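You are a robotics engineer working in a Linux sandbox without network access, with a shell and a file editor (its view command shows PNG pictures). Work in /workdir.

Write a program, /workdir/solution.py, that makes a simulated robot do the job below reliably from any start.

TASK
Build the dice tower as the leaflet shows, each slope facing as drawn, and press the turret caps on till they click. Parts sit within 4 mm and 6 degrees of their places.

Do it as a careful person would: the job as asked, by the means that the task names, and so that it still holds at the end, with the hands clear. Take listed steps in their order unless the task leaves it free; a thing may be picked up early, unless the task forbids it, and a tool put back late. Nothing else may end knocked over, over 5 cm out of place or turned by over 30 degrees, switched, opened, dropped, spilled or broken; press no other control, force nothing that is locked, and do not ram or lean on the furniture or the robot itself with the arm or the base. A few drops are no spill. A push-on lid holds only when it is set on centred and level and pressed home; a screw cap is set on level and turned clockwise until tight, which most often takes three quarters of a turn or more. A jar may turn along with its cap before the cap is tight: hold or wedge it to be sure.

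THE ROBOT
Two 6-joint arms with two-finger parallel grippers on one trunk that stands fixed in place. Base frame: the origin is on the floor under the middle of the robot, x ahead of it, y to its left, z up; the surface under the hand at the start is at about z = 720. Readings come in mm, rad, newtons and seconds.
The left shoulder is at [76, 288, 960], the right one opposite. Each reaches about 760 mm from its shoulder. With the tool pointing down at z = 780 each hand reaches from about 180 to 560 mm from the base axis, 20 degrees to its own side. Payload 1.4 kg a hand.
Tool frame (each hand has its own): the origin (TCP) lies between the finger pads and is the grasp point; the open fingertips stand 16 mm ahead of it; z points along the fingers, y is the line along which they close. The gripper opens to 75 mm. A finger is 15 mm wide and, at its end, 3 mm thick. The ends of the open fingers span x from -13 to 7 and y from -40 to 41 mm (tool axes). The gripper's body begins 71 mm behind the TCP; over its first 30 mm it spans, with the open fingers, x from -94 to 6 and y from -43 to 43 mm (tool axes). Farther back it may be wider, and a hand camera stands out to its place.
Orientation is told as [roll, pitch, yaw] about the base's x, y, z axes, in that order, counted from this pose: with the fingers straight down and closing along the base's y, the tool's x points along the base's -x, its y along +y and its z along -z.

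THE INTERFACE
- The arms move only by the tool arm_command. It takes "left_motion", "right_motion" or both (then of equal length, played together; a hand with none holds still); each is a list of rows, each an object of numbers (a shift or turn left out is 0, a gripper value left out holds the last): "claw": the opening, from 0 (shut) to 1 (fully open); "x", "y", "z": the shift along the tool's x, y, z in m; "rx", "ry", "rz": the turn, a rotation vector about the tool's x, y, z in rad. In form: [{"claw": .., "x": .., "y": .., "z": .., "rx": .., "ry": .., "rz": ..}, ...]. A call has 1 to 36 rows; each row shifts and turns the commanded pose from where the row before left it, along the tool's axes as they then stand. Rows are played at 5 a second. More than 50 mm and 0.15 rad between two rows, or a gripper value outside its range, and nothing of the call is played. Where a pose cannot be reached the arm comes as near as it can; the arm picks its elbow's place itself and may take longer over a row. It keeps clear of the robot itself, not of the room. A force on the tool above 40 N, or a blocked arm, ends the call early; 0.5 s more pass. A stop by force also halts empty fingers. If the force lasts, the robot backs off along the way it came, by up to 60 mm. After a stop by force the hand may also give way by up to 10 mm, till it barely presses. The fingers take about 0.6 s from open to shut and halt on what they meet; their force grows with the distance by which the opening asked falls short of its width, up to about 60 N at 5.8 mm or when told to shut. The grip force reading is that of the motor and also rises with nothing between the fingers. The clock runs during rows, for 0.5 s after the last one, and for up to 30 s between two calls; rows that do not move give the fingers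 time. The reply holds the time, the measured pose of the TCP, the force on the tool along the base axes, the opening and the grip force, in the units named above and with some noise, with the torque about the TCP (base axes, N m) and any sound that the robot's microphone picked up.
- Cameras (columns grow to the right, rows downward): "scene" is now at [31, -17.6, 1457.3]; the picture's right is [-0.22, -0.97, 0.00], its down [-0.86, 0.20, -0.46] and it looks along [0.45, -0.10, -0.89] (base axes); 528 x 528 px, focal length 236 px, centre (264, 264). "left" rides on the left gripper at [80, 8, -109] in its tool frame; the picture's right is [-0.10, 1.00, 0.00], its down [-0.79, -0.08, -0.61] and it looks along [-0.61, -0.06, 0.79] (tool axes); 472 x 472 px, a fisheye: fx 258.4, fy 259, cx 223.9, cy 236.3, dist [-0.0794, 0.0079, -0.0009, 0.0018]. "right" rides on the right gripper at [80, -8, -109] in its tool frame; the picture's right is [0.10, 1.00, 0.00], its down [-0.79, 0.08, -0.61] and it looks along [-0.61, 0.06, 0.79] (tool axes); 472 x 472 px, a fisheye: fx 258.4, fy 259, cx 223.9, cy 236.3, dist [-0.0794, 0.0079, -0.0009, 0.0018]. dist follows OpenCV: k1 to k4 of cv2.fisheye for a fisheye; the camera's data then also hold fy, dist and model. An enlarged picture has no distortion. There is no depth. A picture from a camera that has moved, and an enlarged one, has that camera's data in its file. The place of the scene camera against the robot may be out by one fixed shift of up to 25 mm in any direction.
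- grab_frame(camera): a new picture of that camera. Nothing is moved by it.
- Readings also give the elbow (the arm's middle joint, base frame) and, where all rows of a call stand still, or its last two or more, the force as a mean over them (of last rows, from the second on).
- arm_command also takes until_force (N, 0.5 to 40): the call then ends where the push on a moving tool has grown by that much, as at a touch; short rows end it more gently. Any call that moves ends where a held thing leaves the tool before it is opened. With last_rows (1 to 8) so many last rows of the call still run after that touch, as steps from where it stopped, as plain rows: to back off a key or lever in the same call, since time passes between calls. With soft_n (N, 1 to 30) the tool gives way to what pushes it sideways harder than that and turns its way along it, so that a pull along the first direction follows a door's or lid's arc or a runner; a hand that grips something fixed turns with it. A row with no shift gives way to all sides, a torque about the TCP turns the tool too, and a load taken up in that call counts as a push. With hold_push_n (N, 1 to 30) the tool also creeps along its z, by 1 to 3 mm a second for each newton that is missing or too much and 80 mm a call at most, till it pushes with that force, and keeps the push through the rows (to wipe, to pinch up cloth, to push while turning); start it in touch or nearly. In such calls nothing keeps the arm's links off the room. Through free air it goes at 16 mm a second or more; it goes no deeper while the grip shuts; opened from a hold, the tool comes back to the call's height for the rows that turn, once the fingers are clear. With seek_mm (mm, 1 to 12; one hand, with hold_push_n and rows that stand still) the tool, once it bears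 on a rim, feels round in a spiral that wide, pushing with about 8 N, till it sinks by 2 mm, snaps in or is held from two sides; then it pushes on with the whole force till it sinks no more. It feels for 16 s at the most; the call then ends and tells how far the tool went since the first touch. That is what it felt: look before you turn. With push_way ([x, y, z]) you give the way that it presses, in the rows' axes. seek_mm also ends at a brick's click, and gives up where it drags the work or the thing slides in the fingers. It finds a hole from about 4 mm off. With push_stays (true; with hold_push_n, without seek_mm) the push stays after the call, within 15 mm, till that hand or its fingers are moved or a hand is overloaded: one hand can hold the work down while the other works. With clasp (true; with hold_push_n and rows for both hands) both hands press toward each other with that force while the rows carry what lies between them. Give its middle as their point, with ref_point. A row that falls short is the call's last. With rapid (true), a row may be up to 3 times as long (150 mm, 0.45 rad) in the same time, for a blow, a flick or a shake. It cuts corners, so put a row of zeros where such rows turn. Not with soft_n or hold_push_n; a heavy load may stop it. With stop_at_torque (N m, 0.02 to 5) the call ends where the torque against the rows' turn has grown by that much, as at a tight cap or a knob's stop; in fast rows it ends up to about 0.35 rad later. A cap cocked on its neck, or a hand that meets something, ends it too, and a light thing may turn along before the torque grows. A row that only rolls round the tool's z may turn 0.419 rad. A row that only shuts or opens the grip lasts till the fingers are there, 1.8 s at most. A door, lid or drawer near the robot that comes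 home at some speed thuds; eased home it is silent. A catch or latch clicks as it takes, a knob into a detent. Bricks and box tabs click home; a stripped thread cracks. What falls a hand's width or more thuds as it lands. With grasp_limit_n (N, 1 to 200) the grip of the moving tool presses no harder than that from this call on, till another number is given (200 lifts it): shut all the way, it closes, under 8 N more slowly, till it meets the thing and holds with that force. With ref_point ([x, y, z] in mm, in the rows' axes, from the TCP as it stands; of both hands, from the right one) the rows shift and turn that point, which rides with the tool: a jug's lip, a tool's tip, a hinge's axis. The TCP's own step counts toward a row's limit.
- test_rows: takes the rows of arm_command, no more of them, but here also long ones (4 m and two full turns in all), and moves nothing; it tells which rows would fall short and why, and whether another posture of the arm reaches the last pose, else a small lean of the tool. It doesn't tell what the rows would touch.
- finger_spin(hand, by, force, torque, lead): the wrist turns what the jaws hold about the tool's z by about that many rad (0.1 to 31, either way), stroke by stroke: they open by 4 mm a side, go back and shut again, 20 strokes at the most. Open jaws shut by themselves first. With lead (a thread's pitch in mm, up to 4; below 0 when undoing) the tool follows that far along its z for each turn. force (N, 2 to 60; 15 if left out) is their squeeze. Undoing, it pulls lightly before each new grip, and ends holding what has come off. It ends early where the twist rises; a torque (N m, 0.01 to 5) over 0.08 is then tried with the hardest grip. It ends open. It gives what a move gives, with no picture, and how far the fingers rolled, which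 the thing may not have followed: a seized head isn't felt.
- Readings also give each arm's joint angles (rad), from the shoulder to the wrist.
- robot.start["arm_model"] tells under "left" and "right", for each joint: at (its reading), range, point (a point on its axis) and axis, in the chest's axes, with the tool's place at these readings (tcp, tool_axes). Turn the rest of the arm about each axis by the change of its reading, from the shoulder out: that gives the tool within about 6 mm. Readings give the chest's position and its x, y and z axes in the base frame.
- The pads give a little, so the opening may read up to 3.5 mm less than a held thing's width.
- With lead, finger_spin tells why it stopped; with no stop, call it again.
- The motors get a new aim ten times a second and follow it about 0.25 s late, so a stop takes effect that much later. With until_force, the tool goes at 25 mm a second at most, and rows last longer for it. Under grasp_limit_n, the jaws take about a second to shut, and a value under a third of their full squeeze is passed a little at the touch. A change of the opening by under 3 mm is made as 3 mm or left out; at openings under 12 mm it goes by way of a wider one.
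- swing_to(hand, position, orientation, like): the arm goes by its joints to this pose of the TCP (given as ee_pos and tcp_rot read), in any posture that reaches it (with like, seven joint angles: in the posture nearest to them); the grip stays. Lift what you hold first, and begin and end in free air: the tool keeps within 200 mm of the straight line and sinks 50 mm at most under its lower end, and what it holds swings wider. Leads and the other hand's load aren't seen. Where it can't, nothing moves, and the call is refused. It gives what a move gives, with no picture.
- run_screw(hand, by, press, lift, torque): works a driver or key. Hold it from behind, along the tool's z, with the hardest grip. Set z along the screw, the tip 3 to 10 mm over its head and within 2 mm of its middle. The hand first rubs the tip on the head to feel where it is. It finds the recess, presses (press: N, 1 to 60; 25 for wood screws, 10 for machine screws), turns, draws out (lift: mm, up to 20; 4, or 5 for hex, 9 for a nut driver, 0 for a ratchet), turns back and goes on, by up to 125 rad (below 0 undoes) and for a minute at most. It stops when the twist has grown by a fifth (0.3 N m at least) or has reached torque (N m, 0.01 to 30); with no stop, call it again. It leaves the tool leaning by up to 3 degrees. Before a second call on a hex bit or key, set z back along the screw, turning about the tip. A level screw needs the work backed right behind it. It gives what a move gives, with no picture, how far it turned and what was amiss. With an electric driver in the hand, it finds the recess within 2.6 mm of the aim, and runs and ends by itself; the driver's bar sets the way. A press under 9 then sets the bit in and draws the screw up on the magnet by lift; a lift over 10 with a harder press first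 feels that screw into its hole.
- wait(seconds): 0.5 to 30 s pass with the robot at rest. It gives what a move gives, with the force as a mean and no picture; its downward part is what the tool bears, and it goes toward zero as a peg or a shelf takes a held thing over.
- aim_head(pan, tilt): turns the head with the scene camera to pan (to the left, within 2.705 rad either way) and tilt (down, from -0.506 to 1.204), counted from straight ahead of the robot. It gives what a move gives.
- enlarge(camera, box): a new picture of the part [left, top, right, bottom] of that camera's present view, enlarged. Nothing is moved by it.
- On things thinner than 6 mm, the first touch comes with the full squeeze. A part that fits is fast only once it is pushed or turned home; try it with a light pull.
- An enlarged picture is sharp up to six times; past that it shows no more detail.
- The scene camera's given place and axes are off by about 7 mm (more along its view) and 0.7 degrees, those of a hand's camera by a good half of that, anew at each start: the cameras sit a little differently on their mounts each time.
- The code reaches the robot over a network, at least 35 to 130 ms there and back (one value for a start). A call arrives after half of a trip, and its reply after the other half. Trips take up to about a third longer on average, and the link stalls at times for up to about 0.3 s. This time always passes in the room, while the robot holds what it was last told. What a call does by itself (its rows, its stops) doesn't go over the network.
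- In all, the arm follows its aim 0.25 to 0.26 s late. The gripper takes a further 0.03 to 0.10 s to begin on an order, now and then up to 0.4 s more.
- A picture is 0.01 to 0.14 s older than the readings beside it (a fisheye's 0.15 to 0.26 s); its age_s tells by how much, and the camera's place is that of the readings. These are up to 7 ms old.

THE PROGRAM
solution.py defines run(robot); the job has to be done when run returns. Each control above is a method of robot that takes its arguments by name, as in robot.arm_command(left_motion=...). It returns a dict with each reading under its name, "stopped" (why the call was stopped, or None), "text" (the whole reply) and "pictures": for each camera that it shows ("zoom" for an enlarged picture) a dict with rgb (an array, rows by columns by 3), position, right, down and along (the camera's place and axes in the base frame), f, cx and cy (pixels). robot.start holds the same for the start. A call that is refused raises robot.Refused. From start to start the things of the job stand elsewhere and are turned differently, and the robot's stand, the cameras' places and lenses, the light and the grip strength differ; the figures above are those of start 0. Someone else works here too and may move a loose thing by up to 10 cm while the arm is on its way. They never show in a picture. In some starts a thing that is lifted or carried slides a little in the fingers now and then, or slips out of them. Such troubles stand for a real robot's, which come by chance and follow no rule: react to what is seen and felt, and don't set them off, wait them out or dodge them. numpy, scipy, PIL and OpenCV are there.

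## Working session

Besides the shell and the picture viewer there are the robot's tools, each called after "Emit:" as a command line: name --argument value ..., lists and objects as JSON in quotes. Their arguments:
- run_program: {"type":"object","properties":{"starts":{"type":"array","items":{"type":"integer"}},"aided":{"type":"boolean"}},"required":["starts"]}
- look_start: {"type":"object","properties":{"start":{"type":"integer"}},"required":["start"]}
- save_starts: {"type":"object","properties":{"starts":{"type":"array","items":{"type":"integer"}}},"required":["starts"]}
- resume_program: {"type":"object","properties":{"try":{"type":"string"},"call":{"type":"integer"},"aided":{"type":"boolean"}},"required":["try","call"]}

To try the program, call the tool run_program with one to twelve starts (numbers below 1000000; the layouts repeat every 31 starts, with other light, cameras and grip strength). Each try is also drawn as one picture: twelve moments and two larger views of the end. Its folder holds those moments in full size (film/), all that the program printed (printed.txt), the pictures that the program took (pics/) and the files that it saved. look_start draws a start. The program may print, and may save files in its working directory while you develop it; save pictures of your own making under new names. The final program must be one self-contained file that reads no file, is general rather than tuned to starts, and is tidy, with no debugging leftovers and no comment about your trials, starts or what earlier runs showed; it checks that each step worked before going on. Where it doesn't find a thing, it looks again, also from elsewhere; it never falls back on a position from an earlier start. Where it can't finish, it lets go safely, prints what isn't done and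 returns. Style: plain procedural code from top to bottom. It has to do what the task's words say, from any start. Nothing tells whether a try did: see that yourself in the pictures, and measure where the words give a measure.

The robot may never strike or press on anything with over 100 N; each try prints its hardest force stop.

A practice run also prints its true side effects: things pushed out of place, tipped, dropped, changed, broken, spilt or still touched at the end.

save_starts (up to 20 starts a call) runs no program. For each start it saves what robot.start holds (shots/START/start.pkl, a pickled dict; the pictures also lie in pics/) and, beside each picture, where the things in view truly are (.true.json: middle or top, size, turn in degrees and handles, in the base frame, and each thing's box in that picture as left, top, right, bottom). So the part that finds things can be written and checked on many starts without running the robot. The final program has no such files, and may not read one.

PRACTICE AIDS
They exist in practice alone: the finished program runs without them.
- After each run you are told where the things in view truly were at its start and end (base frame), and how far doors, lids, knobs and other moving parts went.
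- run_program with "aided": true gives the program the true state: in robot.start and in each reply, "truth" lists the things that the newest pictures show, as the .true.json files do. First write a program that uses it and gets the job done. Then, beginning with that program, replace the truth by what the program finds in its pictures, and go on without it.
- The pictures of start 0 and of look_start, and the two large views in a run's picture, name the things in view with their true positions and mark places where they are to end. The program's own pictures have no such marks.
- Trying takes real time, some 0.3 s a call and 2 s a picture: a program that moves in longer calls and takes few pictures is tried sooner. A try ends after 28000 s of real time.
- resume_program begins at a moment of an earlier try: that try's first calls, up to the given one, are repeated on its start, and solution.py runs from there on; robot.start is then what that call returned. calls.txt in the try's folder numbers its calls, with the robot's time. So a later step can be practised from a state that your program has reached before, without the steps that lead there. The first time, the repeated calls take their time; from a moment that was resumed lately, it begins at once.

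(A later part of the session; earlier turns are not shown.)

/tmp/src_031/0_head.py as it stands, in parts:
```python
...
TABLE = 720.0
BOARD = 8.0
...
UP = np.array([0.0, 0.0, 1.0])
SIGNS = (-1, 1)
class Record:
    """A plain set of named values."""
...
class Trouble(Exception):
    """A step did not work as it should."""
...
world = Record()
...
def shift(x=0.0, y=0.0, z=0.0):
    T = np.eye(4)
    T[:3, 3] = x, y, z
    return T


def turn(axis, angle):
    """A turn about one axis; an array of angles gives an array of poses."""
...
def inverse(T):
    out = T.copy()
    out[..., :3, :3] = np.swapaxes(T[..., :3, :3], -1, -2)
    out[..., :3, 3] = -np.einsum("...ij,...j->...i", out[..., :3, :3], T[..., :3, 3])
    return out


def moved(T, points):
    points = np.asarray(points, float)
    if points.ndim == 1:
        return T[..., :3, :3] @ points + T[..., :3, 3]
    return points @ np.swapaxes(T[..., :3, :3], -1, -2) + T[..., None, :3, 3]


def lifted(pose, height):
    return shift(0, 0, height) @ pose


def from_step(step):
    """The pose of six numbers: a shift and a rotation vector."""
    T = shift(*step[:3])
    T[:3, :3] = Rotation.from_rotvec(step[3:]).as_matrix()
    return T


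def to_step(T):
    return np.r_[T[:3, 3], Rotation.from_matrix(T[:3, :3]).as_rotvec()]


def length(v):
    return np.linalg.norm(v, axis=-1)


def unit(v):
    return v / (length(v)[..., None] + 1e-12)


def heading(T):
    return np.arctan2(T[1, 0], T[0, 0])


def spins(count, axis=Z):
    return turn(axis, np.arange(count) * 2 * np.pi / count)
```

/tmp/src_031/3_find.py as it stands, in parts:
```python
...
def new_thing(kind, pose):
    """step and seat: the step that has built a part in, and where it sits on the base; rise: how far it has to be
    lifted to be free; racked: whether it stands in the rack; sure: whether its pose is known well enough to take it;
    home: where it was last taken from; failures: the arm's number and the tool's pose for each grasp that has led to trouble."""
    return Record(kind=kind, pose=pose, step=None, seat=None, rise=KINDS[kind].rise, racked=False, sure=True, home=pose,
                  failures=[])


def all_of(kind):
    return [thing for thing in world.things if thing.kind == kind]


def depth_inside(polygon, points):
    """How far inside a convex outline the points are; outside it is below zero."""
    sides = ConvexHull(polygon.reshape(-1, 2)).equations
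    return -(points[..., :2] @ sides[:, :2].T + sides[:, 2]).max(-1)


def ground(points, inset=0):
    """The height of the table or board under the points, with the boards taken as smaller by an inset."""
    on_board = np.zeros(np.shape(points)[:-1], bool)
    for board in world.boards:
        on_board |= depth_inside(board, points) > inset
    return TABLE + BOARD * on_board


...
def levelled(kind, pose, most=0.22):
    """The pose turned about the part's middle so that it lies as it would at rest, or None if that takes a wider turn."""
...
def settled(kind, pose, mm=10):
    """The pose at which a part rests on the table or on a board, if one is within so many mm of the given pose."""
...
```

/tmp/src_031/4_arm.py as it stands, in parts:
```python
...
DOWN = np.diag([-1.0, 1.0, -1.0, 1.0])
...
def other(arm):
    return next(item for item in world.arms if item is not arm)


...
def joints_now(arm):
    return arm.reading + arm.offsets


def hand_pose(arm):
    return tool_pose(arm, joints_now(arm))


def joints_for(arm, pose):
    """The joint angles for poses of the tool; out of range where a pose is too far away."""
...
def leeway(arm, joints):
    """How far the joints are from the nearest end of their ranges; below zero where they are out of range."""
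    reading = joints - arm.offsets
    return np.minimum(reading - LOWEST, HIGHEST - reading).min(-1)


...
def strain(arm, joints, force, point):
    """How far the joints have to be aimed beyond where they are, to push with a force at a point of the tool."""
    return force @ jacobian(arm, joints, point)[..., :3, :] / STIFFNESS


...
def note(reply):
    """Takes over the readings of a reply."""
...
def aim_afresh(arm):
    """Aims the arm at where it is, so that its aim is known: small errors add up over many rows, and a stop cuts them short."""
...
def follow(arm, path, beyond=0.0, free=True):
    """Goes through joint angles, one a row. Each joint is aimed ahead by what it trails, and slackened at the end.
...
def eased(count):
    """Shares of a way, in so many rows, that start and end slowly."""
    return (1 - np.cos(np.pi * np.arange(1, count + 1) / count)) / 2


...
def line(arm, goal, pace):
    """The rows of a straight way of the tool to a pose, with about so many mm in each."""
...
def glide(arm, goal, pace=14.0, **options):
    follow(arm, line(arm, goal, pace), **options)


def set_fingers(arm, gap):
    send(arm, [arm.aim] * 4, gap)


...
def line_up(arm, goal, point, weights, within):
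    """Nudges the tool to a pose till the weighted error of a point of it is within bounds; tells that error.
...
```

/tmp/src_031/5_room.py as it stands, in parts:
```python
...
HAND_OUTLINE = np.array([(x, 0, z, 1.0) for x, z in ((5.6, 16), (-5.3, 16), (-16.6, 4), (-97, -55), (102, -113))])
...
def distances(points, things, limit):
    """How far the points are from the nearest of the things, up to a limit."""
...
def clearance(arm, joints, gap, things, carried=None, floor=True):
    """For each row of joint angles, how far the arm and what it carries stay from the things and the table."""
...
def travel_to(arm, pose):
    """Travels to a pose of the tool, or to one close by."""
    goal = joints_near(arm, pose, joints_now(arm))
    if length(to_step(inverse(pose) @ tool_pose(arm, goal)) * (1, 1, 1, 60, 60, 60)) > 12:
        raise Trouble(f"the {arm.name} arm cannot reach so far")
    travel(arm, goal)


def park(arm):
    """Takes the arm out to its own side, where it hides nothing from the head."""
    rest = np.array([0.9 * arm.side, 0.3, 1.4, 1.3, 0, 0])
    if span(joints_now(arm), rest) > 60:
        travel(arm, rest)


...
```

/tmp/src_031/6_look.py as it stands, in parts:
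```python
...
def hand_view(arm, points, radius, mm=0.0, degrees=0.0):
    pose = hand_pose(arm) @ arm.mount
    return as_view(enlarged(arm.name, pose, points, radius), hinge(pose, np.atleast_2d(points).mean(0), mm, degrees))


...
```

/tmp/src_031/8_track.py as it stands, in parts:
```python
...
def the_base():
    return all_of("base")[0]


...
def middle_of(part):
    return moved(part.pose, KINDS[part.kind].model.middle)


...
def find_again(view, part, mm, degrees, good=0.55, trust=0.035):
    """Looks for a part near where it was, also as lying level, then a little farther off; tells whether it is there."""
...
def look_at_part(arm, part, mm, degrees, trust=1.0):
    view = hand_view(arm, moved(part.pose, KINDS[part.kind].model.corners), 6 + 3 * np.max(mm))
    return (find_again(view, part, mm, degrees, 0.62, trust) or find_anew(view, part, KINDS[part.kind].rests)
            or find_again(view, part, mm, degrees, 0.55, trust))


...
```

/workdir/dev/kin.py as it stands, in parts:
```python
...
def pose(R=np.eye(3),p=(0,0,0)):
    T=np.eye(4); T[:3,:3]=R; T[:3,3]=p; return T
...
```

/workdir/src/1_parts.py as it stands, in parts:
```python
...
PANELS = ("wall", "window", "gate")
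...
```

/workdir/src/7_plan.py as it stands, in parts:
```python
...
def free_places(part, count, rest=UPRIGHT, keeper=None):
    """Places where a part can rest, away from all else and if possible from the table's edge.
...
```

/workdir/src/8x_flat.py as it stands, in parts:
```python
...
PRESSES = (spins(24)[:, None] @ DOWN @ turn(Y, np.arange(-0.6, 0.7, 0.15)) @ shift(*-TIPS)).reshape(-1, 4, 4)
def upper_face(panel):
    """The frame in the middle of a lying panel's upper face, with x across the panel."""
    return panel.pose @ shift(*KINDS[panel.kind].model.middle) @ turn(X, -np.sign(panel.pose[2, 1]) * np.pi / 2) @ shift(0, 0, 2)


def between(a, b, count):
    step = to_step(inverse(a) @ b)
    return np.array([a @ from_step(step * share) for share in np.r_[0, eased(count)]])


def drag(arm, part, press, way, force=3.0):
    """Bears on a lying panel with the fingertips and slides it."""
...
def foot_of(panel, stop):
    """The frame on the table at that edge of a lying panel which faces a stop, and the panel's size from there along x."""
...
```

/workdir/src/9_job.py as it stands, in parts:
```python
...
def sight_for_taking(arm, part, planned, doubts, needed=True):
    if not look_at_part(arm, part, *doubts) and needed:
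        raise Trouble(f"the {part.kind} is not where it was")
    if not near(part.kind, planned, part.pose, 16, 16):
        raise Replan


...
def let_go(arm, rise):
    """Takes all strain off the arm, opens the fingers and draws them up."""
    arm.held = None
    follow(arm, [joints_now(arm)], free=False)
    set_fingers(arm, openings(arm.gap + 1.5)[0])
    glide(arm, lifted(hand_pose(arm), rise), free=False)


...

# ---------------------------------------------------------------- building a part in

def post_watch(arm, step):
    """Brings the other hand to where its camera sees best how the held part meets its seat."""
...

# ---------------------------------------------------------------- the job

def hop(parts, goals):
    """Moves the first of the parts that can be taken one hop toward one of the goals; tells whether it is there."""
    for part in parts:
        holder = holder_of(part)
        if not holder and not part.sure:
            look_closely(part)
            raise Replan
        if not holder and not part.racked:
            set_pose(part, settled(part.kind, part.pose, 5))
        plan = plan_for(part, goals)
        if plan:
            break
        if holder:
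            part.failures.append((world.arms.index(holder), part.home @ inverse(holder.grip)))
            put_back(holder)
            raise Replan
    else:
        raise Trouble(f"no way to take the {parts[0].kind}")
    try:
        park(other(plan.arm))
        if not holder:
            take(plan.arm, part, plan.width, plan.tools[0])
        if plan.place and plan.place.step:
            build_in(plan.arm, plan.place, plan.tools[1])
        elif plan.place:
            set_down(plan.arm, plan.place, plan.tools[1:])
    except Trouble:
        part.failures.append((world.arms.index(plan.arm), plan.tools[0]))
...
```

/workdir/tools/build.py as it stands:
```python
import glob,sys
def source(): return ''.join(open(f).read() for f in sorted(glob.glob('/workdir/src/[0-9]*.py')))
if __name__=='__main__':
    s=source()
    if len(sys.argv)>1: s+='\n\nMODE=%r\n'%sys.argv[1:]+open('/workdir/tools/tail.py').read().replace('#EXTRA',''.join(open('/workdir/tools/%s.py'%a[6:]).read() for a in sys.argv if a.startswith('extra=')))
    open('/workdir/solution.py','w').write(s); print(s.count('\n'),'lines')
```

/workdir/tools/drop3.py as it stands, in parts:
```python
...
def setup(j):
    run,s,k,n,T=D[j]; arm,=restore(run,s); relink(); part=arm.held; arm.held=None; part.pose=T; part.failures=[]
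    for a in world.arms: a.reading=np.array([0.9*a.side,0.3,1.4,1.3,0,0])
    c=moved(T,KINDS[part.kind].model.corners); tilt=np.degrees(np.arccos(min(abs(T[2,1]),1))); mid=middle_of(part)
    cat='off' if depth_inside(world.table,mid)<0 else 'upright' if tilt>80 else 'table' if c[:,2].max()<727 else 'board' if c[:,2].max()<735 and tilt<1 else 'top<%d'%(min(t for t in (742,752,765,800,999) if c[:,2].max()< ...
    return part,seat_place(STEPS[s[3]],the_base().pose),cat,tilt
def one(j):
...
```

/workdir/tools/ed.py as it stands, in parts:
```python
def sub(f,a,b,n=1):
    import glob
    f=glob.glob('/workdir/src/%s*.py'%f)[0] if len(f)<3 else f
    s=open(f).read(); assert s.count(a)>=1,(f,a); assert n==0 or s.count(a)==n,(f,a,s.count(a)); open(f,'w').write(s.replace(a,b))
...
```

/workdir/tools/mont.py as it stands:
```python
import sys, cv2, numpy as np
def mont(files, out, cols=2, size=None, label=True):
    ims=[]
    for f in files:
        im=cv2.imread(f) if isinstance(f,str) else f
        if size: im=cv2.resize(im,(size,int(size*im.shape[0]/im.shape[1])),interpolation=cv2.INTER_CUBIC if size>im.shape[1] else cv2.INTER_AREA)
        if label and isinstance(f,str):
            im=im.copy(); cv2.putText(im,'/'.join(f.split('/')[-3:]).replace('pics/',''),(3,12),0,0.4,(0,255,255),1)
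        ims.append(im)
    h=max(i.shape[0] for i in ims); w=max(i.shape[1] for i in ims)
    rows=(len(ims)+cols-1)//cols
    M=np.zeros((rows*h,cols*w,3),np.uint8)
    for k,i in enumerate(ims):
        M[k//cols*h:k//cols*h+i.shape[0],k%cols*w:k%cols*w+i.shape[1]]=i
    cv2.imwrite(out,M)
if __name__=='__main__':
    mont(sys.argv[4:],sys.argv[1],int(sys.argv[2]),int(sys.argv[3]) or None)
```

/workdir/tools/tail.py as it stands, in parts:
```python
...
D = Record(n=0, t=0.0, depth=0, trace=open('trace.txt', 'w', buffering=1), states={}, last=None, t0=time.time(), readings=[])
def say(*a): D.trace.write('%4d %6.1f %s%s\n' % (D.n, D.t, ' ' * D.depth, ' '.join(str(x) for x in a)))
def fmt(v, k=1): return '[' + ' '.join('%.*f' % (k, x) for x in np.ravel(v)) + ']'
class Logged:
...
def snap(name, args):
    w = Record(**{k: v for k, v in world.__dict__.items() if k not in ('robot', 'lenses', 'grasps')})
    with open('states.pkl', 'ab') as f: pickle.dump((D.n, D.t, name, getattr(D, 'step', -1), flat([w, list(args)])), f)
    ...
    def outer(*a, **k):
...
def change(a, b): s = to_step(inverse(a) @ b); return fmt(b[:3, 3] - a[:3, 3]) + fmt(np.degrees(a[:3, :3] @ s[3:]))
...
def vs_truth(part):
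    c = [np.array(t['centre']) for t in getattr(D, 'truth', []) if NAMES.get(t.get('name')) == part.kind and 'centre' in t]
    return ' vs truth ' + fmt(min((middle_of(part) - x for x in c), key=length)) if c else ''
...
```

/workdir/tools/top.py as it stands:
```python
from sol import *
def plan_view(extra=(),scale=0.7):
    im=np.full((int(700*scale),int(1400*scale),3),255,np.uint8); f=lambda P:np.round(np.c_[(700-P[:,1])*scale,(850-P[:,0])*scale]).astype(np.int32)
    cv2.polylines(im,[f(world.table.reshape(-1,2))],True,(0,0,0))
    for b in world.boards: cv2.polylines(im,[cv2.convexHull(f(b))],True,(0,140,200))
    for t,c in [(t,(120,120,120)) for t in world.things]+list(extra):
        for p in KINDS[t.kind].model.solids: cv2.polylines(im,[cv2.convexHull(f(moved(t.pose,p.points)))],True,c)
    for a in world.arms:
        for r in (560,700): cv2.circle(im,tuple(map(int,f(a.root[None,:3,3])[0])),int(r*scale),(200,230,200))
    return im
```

View /workdir/v/a.png

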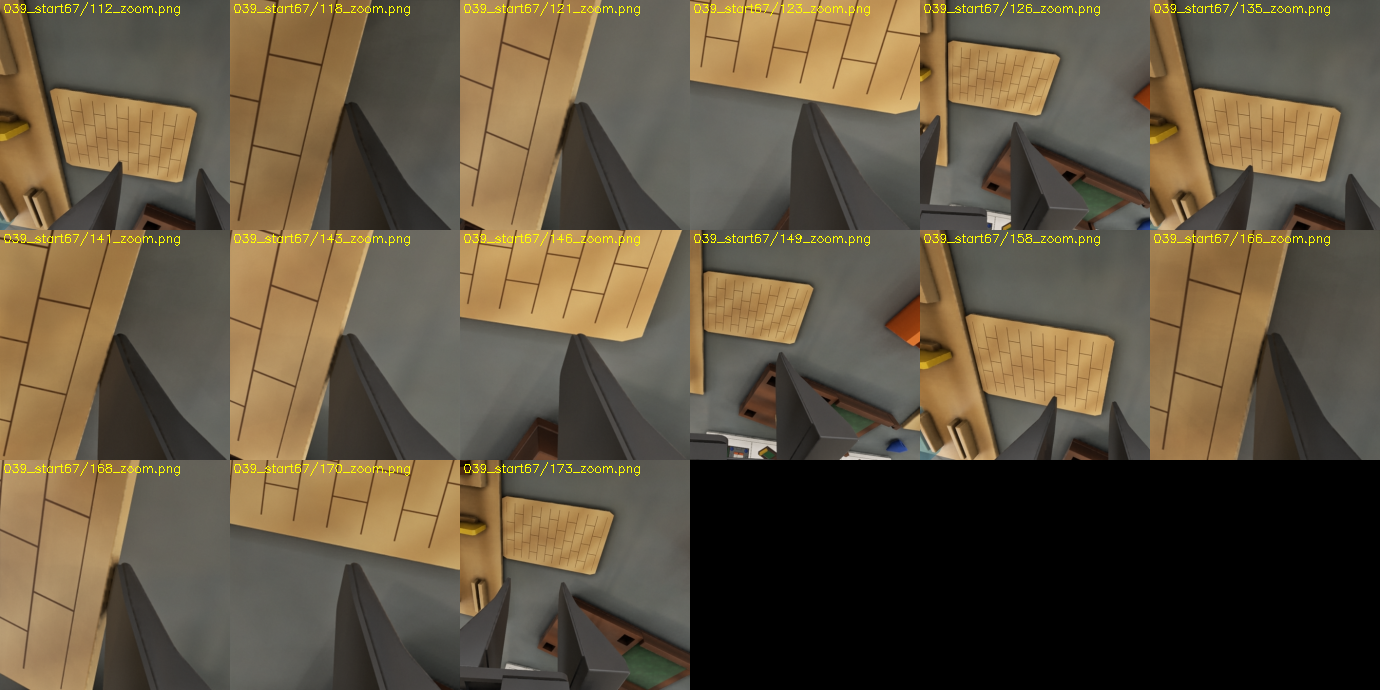

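```bash
cd /workdir; cat > tools/trial.py <<'E'
def prepare(part, stop):
    world.site = the_base().pose
    chute = min(all_of('chute'), key=lambda c: c.pose[1, 3])
    hop([chute], [p for p in free_places(chute, 300) if p.pose[1, 3] > 400])
    arm = world.arms[0]
    part.pose = settled(part.kind, part.pose, 5)
    a = upper_face(part)
    foot, size = foot_of(part, stop)
    way = (stop @ shift(0) - foot)[:3, 3]
    J = joints_for(arm, between(a, shift(*way) @ a, 8)[:, None] @ PRESSES)
    worth = leeway(arm, J).min(0).clip(-1, 0.4) - PRESSES[:, 2, 2] - 0.3 * np.abs(J[0, :, 5])
    drag(arm, part, PRESSES[worth.argmax()], way)
    p0 = part.pose
    look_at_part(arm, part, 4, 4)
    print('dragged', fmt(way), change(p0, part.pose), vs_truth(part))
    part.pose = settled(part.kind, part.pose, 5)
    snap('do_step', []); print('resume at', D.n)
def attempt(part, stop, gap, force, rel, stages):
    arm = world.arms[0]
    nail = np.array([0, -gap / 2, 16.0])
    def tipping(foot, size, angle=0.0):
        return foot @ shift(3 + (size - 3) * np.cos(angle), 0, size * np.sin(angle)) @ turn(Y, 0.17 + (rel - 0.17) * angle / 1.6 - angle) @ turn(Z, np.pi / 2) @ DOWN @ shift(*-nail)
    foot, size = foot_of(part, stop)
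    set_fingers(arm, gap)
    travel_to(arm, lifted(tipping(foot, size + 6), 50))
    aim_afresh(arm)
    look_at_part(arm, part, 4, 4); part.pose = settled(part.kind, part.pose, 5)
    foot, size = foot_of(part, stop)
    start = tipping(foot, size + 5)
    def show(tag):
        say(tag, fmt(moved(inverse(stop) @ hand_pose(arm), nail)), fmt(to_step(inverse(start) @ hand_pose(arm))[3:] * 57), fmt(D.last['left_contact_force']))
    say('foot', fmt(to_step(inverse(stop) @ foot) * (1, 1, 1, 57, 57, 57)))
    glide(arm, lifted(start, 7))
    line_up(arm, lifted(start, 6), nail, np.diag([1, 1, 1, 60, 60, 40]), 2)
    glide(arm, lifted(start, -3), 4, free=False); show('down')
    stop = stop @ shift(0, (inverse(stop) @ foot)[1, 3])
    feet = np.r_[between(foot, stop, 8), [stop @ shift(0, y) for y in (4, 4, -4, -4, 3, 3, -2, -2, 0)]]
    path = joints_for(arm, lifted(tipping(feet, size), moved(hand_pose(arm), nail)[2] - TABLE))
    forces = -force * np.minimum(np.arange(len(feet)) / 4, 1)[:, None] * feet[:, :3, 0] - 0.5 * UP
    follow(arm, path, strain(arm, path, forces[:, None], nail)[:, 0], free=False); show('pushed')
    x, y, z = moved(inverse(stop) @ hand_pose(arm), nail)
    here = stop @ shift(x - size, y, z)
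    out = []
    for a, b in zip(stages, stages[1:]):
        angles = np.radians(a + (b - a) * eased(int((b - a) / 3) + 1))
        path = joints_for(arm, np.array([tipping(here, size, angle) for angle in angles]))
        forces = -force * (np.outer(np.cos(angles), stop[:3, 0]) + 0.8 * np.outer(np.sin(angles), UP))
        follow(arm, path, strain(arm, path, forces[:, None], nail)[:, 0], free=False); show('arc')
        tip = moved(inverse(here @ shift(3)) @ hand_pose(arm), nail)
        hand_view(arm, moved(hand_pose(arm), nail), 15)
        h = -float(vs_truth(part).split()[-1][:-1]) if vs_truth(part) else 0
        out.append(fmt((np.degrees(np.arctan2(tip[2], tip[0])), np.hypot(tip[0], tip[2]), h)))
        if h < 1: break
    print(force, rel, *out)
    follow(arm, [joints_now(arm)], free=False)
    glide(arm, lifted(hand_pose(arm), 55), 7, free=False)
    hand_view(arm, moved(hand_pose(arm), nail), 70)
    print('  released', vs_truth(part))
    if h > 1:
        top = tipping(here, size, 1.57)
        glide(arm, lifted(top, 20)); glide(arm, shift(*stop[:3, 0] * 35) @ lifted(top, 20)); glide(arm, lifted(hand_pose(arm), 25))
stop = shift(400, 164, TABLE) @ turn(Z, -np.pi / 2)
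if D.n < 90: prepare(part, stop)
attempt(part, stop, 40, 2.2, 0.4, (0, 25, 50, 75, 92))
attempt(part, stop, 40, 2.2, 0.3, (0, 92))
E
python3 tools/build.py extra=flat resume=026_start67:68
```

```text
2600 lines
```

Emit:
resume_program --try "026_start67" --call 68 --aided true

```text
start 67: the program ran to its end; ended at 290 s after 64 calls; force stops 0; side effects: none; picture: runs/040_start67/film.png
truly, at the start (base frame, mm): dice tower base middle [589.0, -4.0, 792.0], turned 72.0 degrees; dice ramp middle [362.0, 478.0, 742.0], turned -176.0 degrees; dice chute middle [360.0, 305.0, 750.0], turned 169.0 degrees; dice chute middle [392.0, 69.0, 742.0], turned -22.0 degrees; corner post middle [343.0, -240.0, 813.0], turned -91.0 degrees; corner post middle [342.0, -295.0, 813.0], turned -91.0 degrees; corner post middle [341.0, -350.0, 813.0], turned -91.0 degrees; corner post middle [339.0, -405.0, 813.0], turned -91.0 degrees; wall panel middle [523.0, -244.0, 794.0], turned -1.0 degrees; wall panel middle [521.0, -354.0, 794.0], turned -1.0 degrees; gate panel middle [519.0, -409.0, 794.0], turned -1.0 degrees; window panel middle [522.0, -299.0, 794.0], turned -1.0 degrees; tower crown middle [553.0, 291.0, 741.0], turned 82.0 degrees; end fence middle [407.0, -281.0, 745.0], turned -91.0 degrees; turret cap middle [430.0, 350.0, 739.0], turned -30.0 degrees; turret cap middle [652.0, 184.0, 731.0], turned 51.0 degrees
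truly, at the end (base frame, mm): dice tower base middle [589.0, -4.0, 792.0], turned 72.0 degrees; dice ramp middle [362.0, 478.0, 742.0], turned -176.0 degrees; dice chute middle [360.0, 310.0, 750.0], turned 169.0 degrees; dice chute middle [498.0, 475.0, 742.0], turned 121.0 degrees; corner post middle [343.0, -240.0, 813.0], turned -91.0 degrees; corner post middle [342.0, -295.0, 813.0], turned -91.0 degrees; corner post middle [341.0, -350.0, 813.0], turned -91.0 degrees; corner post middle [339.0, -405.0, 813.0], turned -91.0 degrees; wall panel middle [401.0, 99.0, 722.0], turned -1.0 degrees; wall panel middle [521.0, -354.0, 794.0], turned -1.0 degrees; gate panel middle [519.0, -409.0, 794.0], turned -1.0 degrees; window panel middle [522.0, -299.0, 794.0], turned -1.0 degrees; tower crown middle [553.0, 294.0, 741.0], turned 81.0 degrees; end fence middle [407.0, -281.0, 745.0], turned -91.0 degrees; turret cap middle [742.0, 326.0, 731.0], turned 0.0 degrees; turret cap middle [429.0, 352.0, 739.0], turned -121.0 degrees
dragged [44.0 160.9 0.0] [-0.9 -11.2 -2.3][0.4 0.2 0.6]  vs truth [-5.3 1.4 0.1]
resume at 102
2.2 0.4 [24.2 129.8 27.0] [50.2 130.2 50.0] [76.1 121.7 -0.0]
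  released  vs truth [-5.3 -10.4 0.0]
2.2 0.3 [92.9 121.6 -0.0]
  released  vs truth [-4.3 -1.9 0.0]
calls 132 sim 290.0 real 133 cpu 6
```

```bash
cd /workdir; cut -c1-230 runs/040_start67/trace.txt | grep -v '= ' | tail -16; python3 tools/mont.py v/a.png 6 230 $(ls runs/040_start67/pics/*zoom.png | tail -10)
```

```text
  69  163.0 take left chute@[388 70 720 -22 0] 58 T[388 70 754 0] 
  81  183.3 set_down left place[495 482 720 121]  
  86  197.7  let_go left 55 
  98  225.0 let_go left 50 
 106  236.1 foot [12.9 -2.7 0.0 0.0 0.0 0.3]
 108  240.2 down [152.8 -0.7 1.8] [0.6 0.0 0.1] [2.5 -0.5 5.3]
 109  245.2 pushed [128.7 1.5 1.7] [-0.8 -0.2 0.2] [0.8 -1.4 0.0]
 110  248.3 arc [117.1 2.1 54.8] [21.6 -0.0 0.1] [1.6 -3.0 -0.7]
 112  251.5 arc [82.0 2.2 101.7] [42.6 0.3 0.4] [0.7 -1.4 1.1]
 114  254.7 !! {'heard': 'thud', 21: 'heard: thud'}
 114  254.7 arc [27.9 0.5 119.8] [61.6 0.0 0.4] [-0.1 -0.5 0.0]
 122  265.5 foot [0.4 -2.7 0.0 0.0 0.0 -0.5]
 126  272.9 down [139.4 -4.0 1.3] [0.2 -0.2 0.2] [-0.6 0.4 4.8]
 127  277.9 pushed [126.3 -1.2 1.5] [-1.0 0.8 -0.4] [-2.9 0.5 -0.2]
 128  285.4 !! {'heard': 'thud', 21: 'heard: thud'}
 128  285.4 arc [-9.9 -3.7 122.9] [82.3 -0.2 0.9] [0.8 0.3 -0.3]
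```

View /workdir/v/a.png

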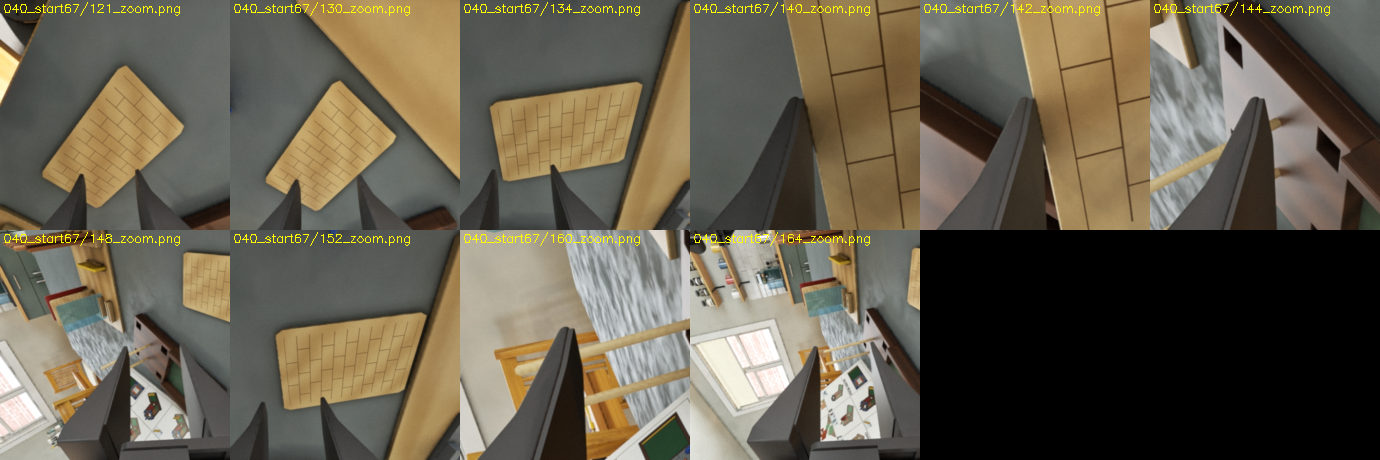

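```bash
cd /workdir; python3 - <<'E'
s=open('tools/trial.py').read()
s=s.replace("def attempt(part, stop, gap, force, rel, stages):","def attempt(part, stop, gap, force, rel, stages, most=6, pace=3):")
s=s.replace("forces = -force * (np.outer(np.cos(angles), stop[:3, 0]) + 0.8 * np.outer(np.sin(angles), UP))","forces = -np.interp(angles, (0, 0.7), (force, most))[:, None] * (np.outer(np.cos(angles), stop[:3, 0]) + np.outer(np.sin(angles), UP))")
s=s.replace("eased(int((b - a) / 3) + 1)","eased(int((b - a) / pace) + 1)")
s=s.replace("        tip = moved(inverse(here","        if a == b: note(world.robot.wait(seconds=12))\n        tip = moved(inverse(here")
s=s[:s.index("attempt(part, stop, 40")]+'''attempt(part, stop, 40, 2.2, 0.3, (0, 20, 20, 20, 50, 75, 92), 2.2, 1.5)
attempt(part, stop, 40, 2.2, 0.4, (0, 50, 75, 92), 7)
attempt(part, stop, 40, 2.2, 1.0, (0, 50, 75, 92), 7)
'''
open('tools/trial.py','w').write(s)
E
python3 tools/build.py extra=flat resume=040_start67:102
```

```text
2600 lines
```

Emit:
resume_program --try "040_start67" --call 102 --aided true

```text
start 67: the program ran to its end; ended at 357 s after 56 calls; force stops 0; side effects: none; picture: runs/041_start67/film.png
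truly, at the start (base frame, mm): dice tower base middle [589.0, -4.0, 792.0], turned 72.0 degrees; dice ramp middle [362.0, 478.0, 742.0], turned -176.0 degrees; dice chute middle [360.0, 305.0, 750.0], turned 169.0 degrees; dice chute middle [392.0, 69.0, 742.0], turned -22.0 degrees; corner post middle [343.0, -240.0, 813.0], turned -91.0 degrees; corner post middle [342.0, -295.0, 813.0], turned -91.0 degrees; corner post middle [341.0, -350.0, 813.0], turned -91.0 degrees; corner post middle [339.0, -405.0, 813.0], turned -91.0 degrees; wall panel middle [523.0, -244.0, 794.0], turned -1.0 degrees; wall panel middle [521.0, -354.0, 794.0], turned -1.0 degrees; gate panel middle [519.0, -409.0, 794.0], turned -1.0 degrees; window panel middle [522.0, -299.0, 794.0], turned -1.0 degrees; tower crown middle [553.0, 291.0, 741.0], turned 82.0 degrees; end fence middle [407.0, -281.0, 745.0], turned -91.0 degrees; turret cap middle [430.0, 350.0, 739.0], turned -30.0 degrees; turret cap middle [652.0, 184.0, 731.0], turned 51.0 degrees
truly, at the end (base frame, mm): dice tower base middle [589.0, -4.0, 792.0], turned 72.0 degrees; dice ramp middle [363.0, 487.0, 742.0], turned 176.0 degrees; dice chute middle [364.0, 337.0, 750.0], turned 166.0 degrees; dice chute middle [501.0, 493.0, 742.0], turned 119.0 degrees; corner post middle [343.0, -240.0, 813.0], turned -91.0 degrees; corner post middle [342.0, -295.0, 813.0], turned -91.0 degrees; corner post middle [341.0, -350.0, 813.0], turned -91.0 degrees; corner post middle [339.0, -405.0, 813.0], turned -91.0 degrees; wall panel middle [394.0, 121.0, 722.0], turned -3.0 degrees; wall panel middle [521.0, -354.0, 794.0], turned -1.0 degrees; gate panel middle [519.0, -409.0, 794.0], turned -1.0 degrees; window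 panel middle [522.0, -299.0, 794.0], turned -1.0 degrees; tower crown middle [556.0, 311.0, 741.0], turned 78.0 degrees; end fence middle [407.0, -281.0, 745.0], turned -91.0 degrees; turret cap middle [742.0, 326.0, 731.0], turned 0.0 degrees; turret cap middle [435.0, 376.0, 739.0], turned -123.0 degrees
2.2 0.3 [19.1 129.9 22.0] [19.8 129.9 22.0] [19.8 129.9 22.0] [50.6 118.6 -0.0]
  released  vs truth [-4.0 -11.7 0.0]
2.2 0.4 [50.2 111.1 43.0] [75.9 119.3 59.0] [92.0 126.4 64.0]
  released  vs truth [1.7 -19.4 0.0]
2.2 1.0 [56.7 99.0 -0.0]
  released  vs truth [-5.5 -2.3 0.0]
calls 158 sim 357.3 real 208 cpu 3
```

```bash
cd /workdir; cut -c1-230 runs/041_start67/trace.txt | grep -v '= ' | tail -26; python3 tools/mont.py v/a.png 6 230 $(ls runs/041_start67/pics/*zoom.png | tail -18)
```

```text
 106  237.2 foot [12.2 -2.4 0.0 0.0 0.0 0.4]
 110  244.2 down [151.7 0.7 1.4] [0.2 -0.4 -0.1] [1.0 -1.0 4.8]
 111  249.1 pushed [128.4 0.9 1.7] [-0.9 -0.1 0.4] [0.5 -1.0 2.2]
 112  253.3 arc [121.1 1.1 44.2] [18.2 -0.1 0.3] [1.2 -1.6 0.0]
 114  254.8 arc [120.6 0.7 45.8] [18.4 0.1 0.3] [0.4 -2.1 -0.6]
 117  269.0 arc [120.6 0.8 45.8] [18.3 -0.0 0.3] [0.7 -2.9 1.1]
 120  287.1 !! {'heard': 'thud', 21: 'heard: thud'}
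 120  287.1 arc [73.7 -0.9 93.4] [42.8 0.2 -0.2] [1.0 0.0 -0.3]
 128  297.1 foot [-1.1 -3.8 0.0 0.0 0.0 -0.4]
 130  301.6 down [138.0 -4.9 1.3] [0.1 -0.3 0.2] [1.1 -1.5 4.3]
 131  306.6 pushed [127.0 -1.2 1.8] [-1.0 0.9 -0.4] [1.2 -1.5 0.9]
 132  311.3 arc [68.1 -6.9 87.2] [38.9 1.0 -0.5] [-0.2 -3.4 1.5]
 134  314.5 arc [26.0 -4.6 117.6] [61.8 0.7 -0.2] [-0.5 -1.1 3.7]
 136  317.1 arc [-7.4 -3.5 128.2] [77.8 0.5 -0.3] [-1.4 -2.1 5.6]
 139  321.6 !! {'heard': 'thud', 21: 'heard: thud'}
 147  334.1 foot [-21.1 -7.3 0.0 0.0 0.0 -3.6]
 152  343.0 down [118.0 -15.1 1.2] [0.1 -0.4 0.1] [-0.2 0.9 4.7]
 153  348.0 pushed [122.1 -3.2 1.6] [-2.1 1.3 -3.2] [2.1 -1.7 2.9]
 154  352.7 arc [46.5 -11.1 84.3] [17.1 1.8 -3.8] [-0.6 0.6 0.2]
```

View /workdir/v/a.png

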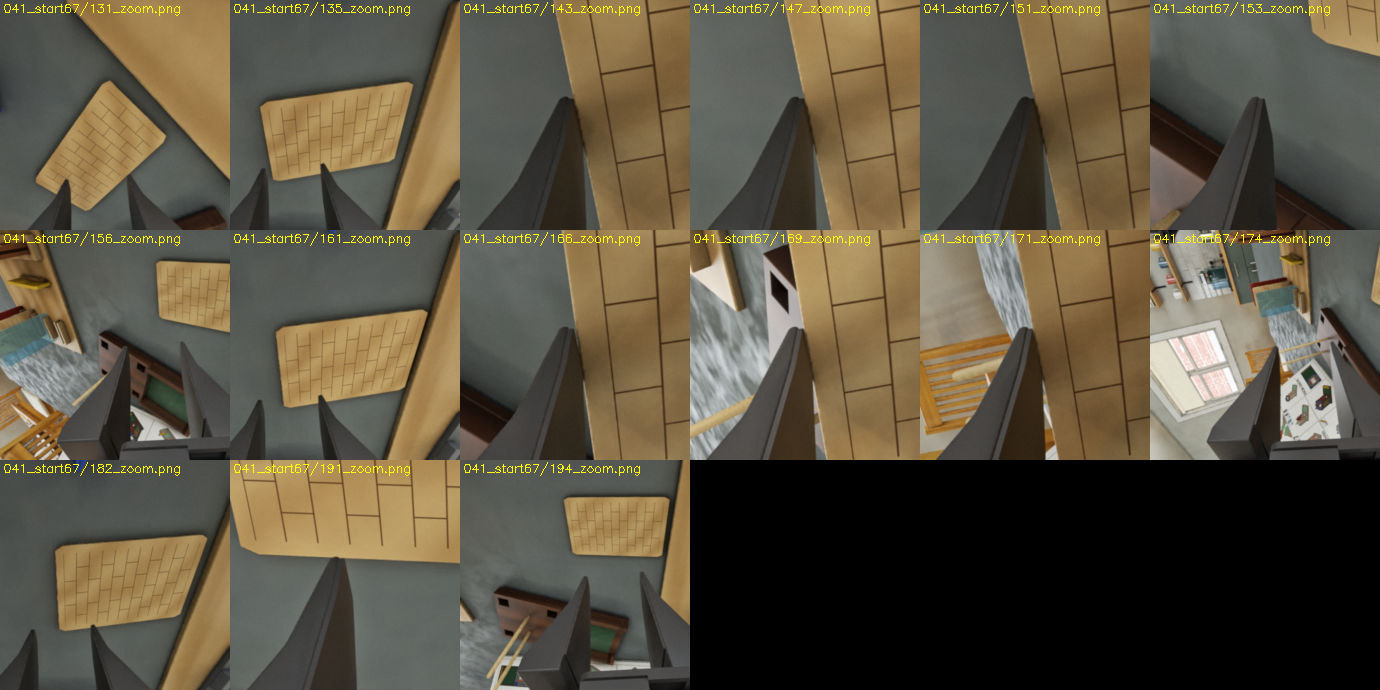

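```bash
cd /workdir; rm src/8x_flat.py; python3 - <<'E'
import sys; sys.path.insert(0,'tools')
from ed import *
s=open('src/9_job.py').read()
a=s.index('\n\n# ---------------------------------------------------------------- building a part in')
b=s.index('\n\n# ---------------------------------------------------------------- the job')
open('src/9a_take.py','w').write(s[:a]); open('src/9c_build.py','w').write(s[a:b]); open('src/9d_job.py','w').write(s[b:])
import os; os.remove('src/9_job.py')
E
cat > src/9b_flat.py <<'E'


# ---------------------------------------------------------------- standing a fallen panel up
# A panel is wider than the fingers open, so one that lies flat is dragged to a board's edge and tipped up against it.

TIPS = np.array([0, 0, 16.0])
FACE = np.array(list(product(np.linspace(-40, 40, 9), [0], np.linspace(0, 133, 14))))
PRESSES = (spins(24)[:, None] @ DOWN @ turn(Y, np.arange(-0.9, 0.9, 0.15)) @ shift(*-TIPS)).reshape(-1, 4, 4)


def can_pass(arm, tools, gap, part):
    """Whether an arm can go through these poses of the tool without touching anything but the part and the table."""
    joints, things = joints_for(arm, tools), [thing for thing in world.things if thing is not part]
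    return (leeway(arm, joints).min() > 0.06 and moved(tools, HAND_OUTLINE[3:, :3])[..., 2].min() > TABLE + BOARD
            and clearance(arm, joints, gap, things, floor=False).min() > 3)


def press_for(part, start, end):
    """An arm and the tool's poses at both ends, for dragging a lying panel from one shift to another; or None."""
    spots = np.linspace(start, end, 9) + middle_of(part) + 2 * UP
    ways = np.array([shift(*spot) for spot in spots]) @ PRESSES[:, None]
    options = [(min(leeway(arm, joints_for(arm, tools)).min(), 0.5) - tools[0, 2, 2], arm, tools)
               for arm, tools in product(world.arms, ways)]
    for _, arm, tools in sorted(options, key=lambda option: -option[0]):
        if can_pass(arm, np.r_[tools, lifted(tools[[0, -1]], 50)], 20, part):
            return arm, tools[0], tools[-1]
    return None


def can_slide(part, start, end):
    """Whether a lying panel gets ever freer of things, boards and the table's edge from one shift to another."""
    points = (moved(part.pose, FACE) + np.linspace(start, end, 16)[:, None]) * (1, 1, 0) + (TABLE + 14) * UP
    crowded = distances(points, [thing for thing in world.things if thing is not part], 10) < 5
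    hindered = np.array([crowded, ground(points, 2) > TABLE, depth_inside(world.table, points) < 0]).sum(2)
    return not hindered[:, -1].any() and (hindered <= 1.2 * np.minimum.accumulate(hindered, 1)).all()


def drag(part, arm, start, end):
    """Bears on a lying panel with the fingertips, and slides it by taking the tool from one pose to another."""
    set_fingers(arm, 20)
    travel_to(arm, lifted(start, 50))
    aim_afresh(arm)
    sight_for_taking(arm, part, part.pose, ((4, 4, 3), 3))
    glide(arm, lifted(start, 5))
    glide(arm, lifted(start, -2), 4, free=False)
    path = np.array(line(arm, end, 7))
    follow(arm, path, strain(arm, path, 1.5 * unit(end[:3, 3] - start[:3, 3]) - 3.5 * UP, TIPS), free=False)
    part.pose = settled(part.kind, end @ inverse(start) @ part.pose, 18)
    let_go(arm, 50)


def tipping(foot, size, side, angle=0.0):
    """The tool's pose with the pad on one side against the outer edge of a panel that has risen by an angle."""
    edge = foot @ shift(3 + (size - 3) * np.cos(angle), 0, size * np.sin(angle))
    return edge @ turn(Y, 0.17 - 0.85 * angle) @ turn(Z, side * np.pi / 2) @ DOWN @ shift(0, 20 * side) @ shift(*-TIPS)


def foot_of(part, stop):
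    """The frame on the table at that edge of a lying panel which faces a stop, and the panel's size along its x."""
    sides = shift(*middle_of(part)[:2], TABLE) @ turn(Z, heading(part.pose)) @ spins(4)
    k = (sides[:, :3, 0] @ stop[:3, 0]).argmax()
    size = np.ptp(FACE, axis=0)[2 * (k % 2)]
    return sides[k] @ shift(-size / 2), size


def stations_for(part):
    """Where a lying panel can be tipped up. stop: a frame at a board's edge, with x pointing off the board;
    way: the shift that brings the panel to touch it."""
    things = [thing for thing in world.things if thing is not part]
    for board in world.boards:
        rim = board[ConvexHull(board).vertices]
        for corner, side in zip(rim, np.roll(rim, -1, 0) - rim):
            for along in np.arange(50, length(side) - 45, 20):
                stop = shift(*corner, TABLE) @ turn(Z, np.arctan2(-side[0], side[1])) @ shift(0, along)
                foot, size = foot_of(part, stop)
                off = moved(inverse(stop) @ part.pose, FACE)[:, 0].min(), (inverse(stop) @ foot)[1, 3], middle_of(part)[2] - TABLE - 2
                lying = moved(inverse(foot) @ part.pose, FACE) * (1, 1, 0)
                if distances(moved(lifted(stop, 14) @ turn(Y, np.arange(-1.6, 0.1, 0.2)), lying), things, 10).min() < 5:
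                    continue
                for arm, finger in product(world.arms, SIGNS):
                    way = -stop[:3, :3] @ off
                    tools = np.array([tipping(shift(*way[:2]) @ foot, size + 5, finger)]
                                     + [tipping(stop, size, finger, angle) for angle in np.linspace(0, 1.65, 9)])
                    if can_pass(arm, np.r_[tools, lifted(tools[[0, -1]], 50)], 40, part):
                        yield Record(arm=arm, finger=finger, board=board, stop=stop, way=way)


def push_to_stop(part, station, pad):
    """Pushes a lying panel square against a stop; gives the frame at its foot as felt, and its size.

    The fingertip wags sideways as it pushes, or else it would stick on the table.
    """
    arm, (foot, size) = station.arm, foot_of(part, station.stop)
    start, stop = tipping(foot, size + 5, station.finger), station.stop @ shift(0, (inverse(station.stop) @ foot)[1, 3])
    glide(arm, lifted(start, 7))
    line_up(arm, lifted(start, 6), pad, np.diag([1, 1, 1, 60, 60, 40]), 2)
    glide(arm, lifted(start, -3), 4, free=False)
    height, step = moved(hand_pose(arm), pad)[2] - TABLE, to_step(inverse(foot) @ stop)
    feet, in_foot = [foot @ from_step(step * share) for share in eased(10)], inverse(foot) @ part.pose
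    for _ in range(4):
        feet = np.array(feet + [stop @ shift(0, y) for y in (4, 4, -4, -4, 3, 3, -2, -2, 0)])
        path = joints_for(arm, lifted(tipping(feet, size, station.finger), height))
        follow(arm, path, strain(arm, path, -2.3 * feet[:, None, :3, 0] - 0.5 * UP, pad)[:, 0], free=False)
        gained = size - moved(inverse(stop) @ hand_pose(arm), pad)[0]
        feet, stop = [], stop @ shift(-gained)
        if gained < 3:
            break
    part.pose = stop @ in_foot
    return lifted(stop, height), size


def tip_up(part, station):
    """Squeezes a lying panel between a pad and a board's edge, swings it up, and leaves it standing once it is upright.

    The board lies loose, so the squeeze grows only as it comes to bear on the table.
    """
    arm, pad = station.arm, TIPS - (0, 20 * station.finger, 0)
    set_fingers(arm, 40)
    travel_to(arm, lifted(tipping(*foot_of(part, station.stop), station.finger), 50))
    aim_afresh(arm)
    sight_for_taking(arm, part, part.pose, ((4, 4, 3), 3))
    stop, size = push_to_stop(part, station, pad)
    in_stop, angle = inverse(stop) @ part.pose, 0.0
    for goal in (1.3, 1.59, 1.59):
        angles = angle + (goal - angle) * eased(int(abs(goal - angle) * 20) + 2)
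        path = joints_for(arm, np.array([tipping(stop, size, station.finger, angle) for angle in angles]))
        forces = -2.6 / np.cos(1.1 * angles).clip(0.4)[:, None, None] * (stop @ turn(Y, -angles))[:, None, :3, 0]
        follow(arm, path, strain(arm, path, forces, pad)[:, 0], free=False)
        top = moved(hand_pose(arm), pad)
        part.pose = shift(*top - stop[:3, 3]) @ stop @ turn(Y, -goal) @ shift(-size) @ in_stop
        if not find_again(hand_view(arm, moved(part.pose, FACE), 25), part, 3, 4, 0.5, 1):
            raise Trouble(f"the {part.kind} has slipped off the finger")
        foot = moved(inverse(stop) @ part.pose @ inverse(in_stop), (0, 0, 3))
        stop = stop @ shift(foot[0])
        x, _, z = moved(inverse(stop), top)
        angle = np.arctan2(z, x - 3)
        say('angle', np.degrees(angle), fmt(foot), vs_truth(part))
    station.board += station.stop[:2, 0] * (inverse(station.stop) @ stop)[0, 3]
    let_go(arm, 50)


def stand_up(part):
    """Makes the next move toward having a fallen panel stand; tells whether there is one."""
    stations, here = list(stations_for(part)), np.zeros(3)
    for station in stations:
        if length(station.way) < 14 and abs(station.way[2]) < 2.5:
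            park(other(station.arm))
            tip_up(part, station)
            return True
    ways = [(via, station.way) for station in stations
            for via in [station.way, *station.way * (0.5, 0.5, 1) + world.dice.normal(size=(60, 3)) * (110, 110, 0)]]
    for via, end in sorted(ways, key=lambda way: length(way[0]) + length(way[1] - way[0]) + 100 * (way[0] is not way[1])):
        if can_slide(part, here, via) and can_slide(part, via, end) and press_for(part, via, end):
            press = press_for(part, here, via)
            if press:
                park(other(press[0]))
                drag(part, *press)
                return True
    return False
E
cd tools; python3 - <<'E'
from ed import *
sub('9d','''    else:
        raise Trouble(f"no way to take the {parts[0].kind}")
''','''    else:
        for part in parts:
            part.sure = part.racked or part.kind == "base"
            if part.kind in PANELS and abs(part.pose[2, 1]) > 0.8 and stand_up(part):
                raise Replan
        raise Trouble(f"no way to take the {parts[0].kind}")
''')
E
cat > drop4.py <<'E'
import sys; sys.argv=['','wall']+sys.argv[1:]
from drop3 import *
import sol
from top import plan_view
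G=sol.__dict__; LOG=[]
G['park']=lambda arm:None
def _drag(part,arm,start,end):
    part.pose=settled(part.kind,levelled(part.kind,end@inverse(start)@part.pose,0.7),18); LOG.append('%s drag %s'%(arm.name,(end-start)[:3,3].round())); EX.append((new_thing(part.kind,part.pose),(0,160,0)))
def _tip(part,st): LOG.append('%s TIP %d at %s'%(st.arm.name,foot_of(part,st.stop)[1],st.stop[:2,3].round()))
G['drag']=_drag; G['tip_up']=_tip; EX=[]
def go(j):
    part,seat,cat,tilt=setup(j); t=time.time(); LOG.clear(); EX.clear(); EX.append((new_thing(part.kind,part.pose),(0,0,255)))
    if cat not in ('table','board','top<742') and j not in (154,160,64,122,56,58): return
    n=len(list(stations_for(part)))
    for _ in range(5):
        if not stand_up(part) or 'TIP' in LOG[-1]: break
    ok=bool(LOG) and 'TIP' in LOG[-1]
    return ok,'%d %s %s stations %d %s cpu %.0f'%(j,cat,middle_of(EX[0][0]).round(),n,LOG,time.time()-t),cv2.putText(plan_view(EX,0.33),str(j),(5,15),0,.5,(0,0,0))
R=[r for r in Pool(2).map(go,range(0,len(D),int(sys.argv[2])),1) if r]
for r in R:
    if not r[0] or len(sys.argv)>3: print(r[1])
print(sum(r[0] for r in R),len(R)); mont([r[2] for r in R if not r[0]][:15],'/workdir/v/a.png',3)
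E
time python3 drop4.py 2 v
```

```text
10 table [ 403. -238.  722.] stations 2 [] cpu 1
20 table [ 723. -418.  722.] stations 1 [] cpu 1
26 table [ 700. -152.  722.] stations 0 [] cpu 0
28 table [491.  52. 722.] stations 2 [] cpu 1
30 top<742 [ 593. -520.  727.] stations 0 [] cpu 0
32 table [464. 106. 722.] stations 0 [] cpu 1
34 table [ 654. -172.  722.] stations 3 [] cpu 1
36 top<742 [ 634. -201.  727.] stations 2 [] cpu 1
42 table [639.  -4. 722.] stations 2 [] cpu 1
46 table [528. 147. 722.] stations 13 ['left drag [-43.  29.   0.]', 'left TIP 80 at [474. 229.]'] cpu 1
52 table [ 704. -428.  722.] stations 0 [] cpu 0
54 table [ 703. -265.  722.] stations 0 [] cpu 0
56 top<800 [ 534. -213.  749.] stations 1 [] cpu 1
58 top<800 [ 489. -203.  747.] stations 2 [] cpu 1
60 board [ 467. -483.  730.] stations 1 ['right drag [-50. -93.  -8.]', 'right drag [-21.  13.  -0.]', 'right TIP 80 at [ 376. -503.]'] cpu 2
64 top<765 [ 532. -214.  748.] stations 2 [] cpu 1
68 table [610.   4. 722.] stations 4 ['left drag [-150.   92.    0.]', 'left TIP 80 at [474. 154.]'] cpu 1
76 table [378.  39. 722.] stations 7 ['left drag [-4. 76.  0.]', 'left TIP 80 at [374. 157.]'] cpu 1
82 table [562. -10. 722.] stations 0 [] cpu 0
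86 top<742 [ 704. -413.  726.] stations 0 [] cpu 0
88 top<742 [ 320. -280.  727.] stations 1 [] cpu 0
92 top<742 [ 637. -259.  727.] stations 0 [] cpu 0
96 top<742 [ 582. -171.  728.] stations 6 [] cpu 1
98 top<742 [ 606. -169.  727.] stations 1 [] cpu 1
122 top<765 [ 537. -227.  747.] stations 4 [] cpu 1
134 table [ 692. -482.  722.] stations 0 [] cpu 0
136 table [ 608. -229.  722.] stations 1 [] cpu 0
140 table [ 603. -243.  722.] stations 1 [] cpu 0
142 top<742 [ 655. -496.  727.] stations 3 [] cpu 1
148 table [ 588. -408.  722.] stations 2 [] cpu 1
152 table [ 445. -250.  722.] stations 0 [] cpu 0
154 top<752 [ 455. -293.  732.] stations 1 [] cpu 1
158 table [ 394. -647.  722.] stations 3 ['right drag [-49.  17.   0.]', 'right TIP 80 at [ 334. -571.]'] cpu 1
160 top<752 [ 499. -114.  737.] stations 4 [] cpu 2
164 top<742 [ 639. -389.  726.] stations 4 [] cpu 1
5 35
real	0m14.864s
user	0m28.016s
sys	0m0.175s
```

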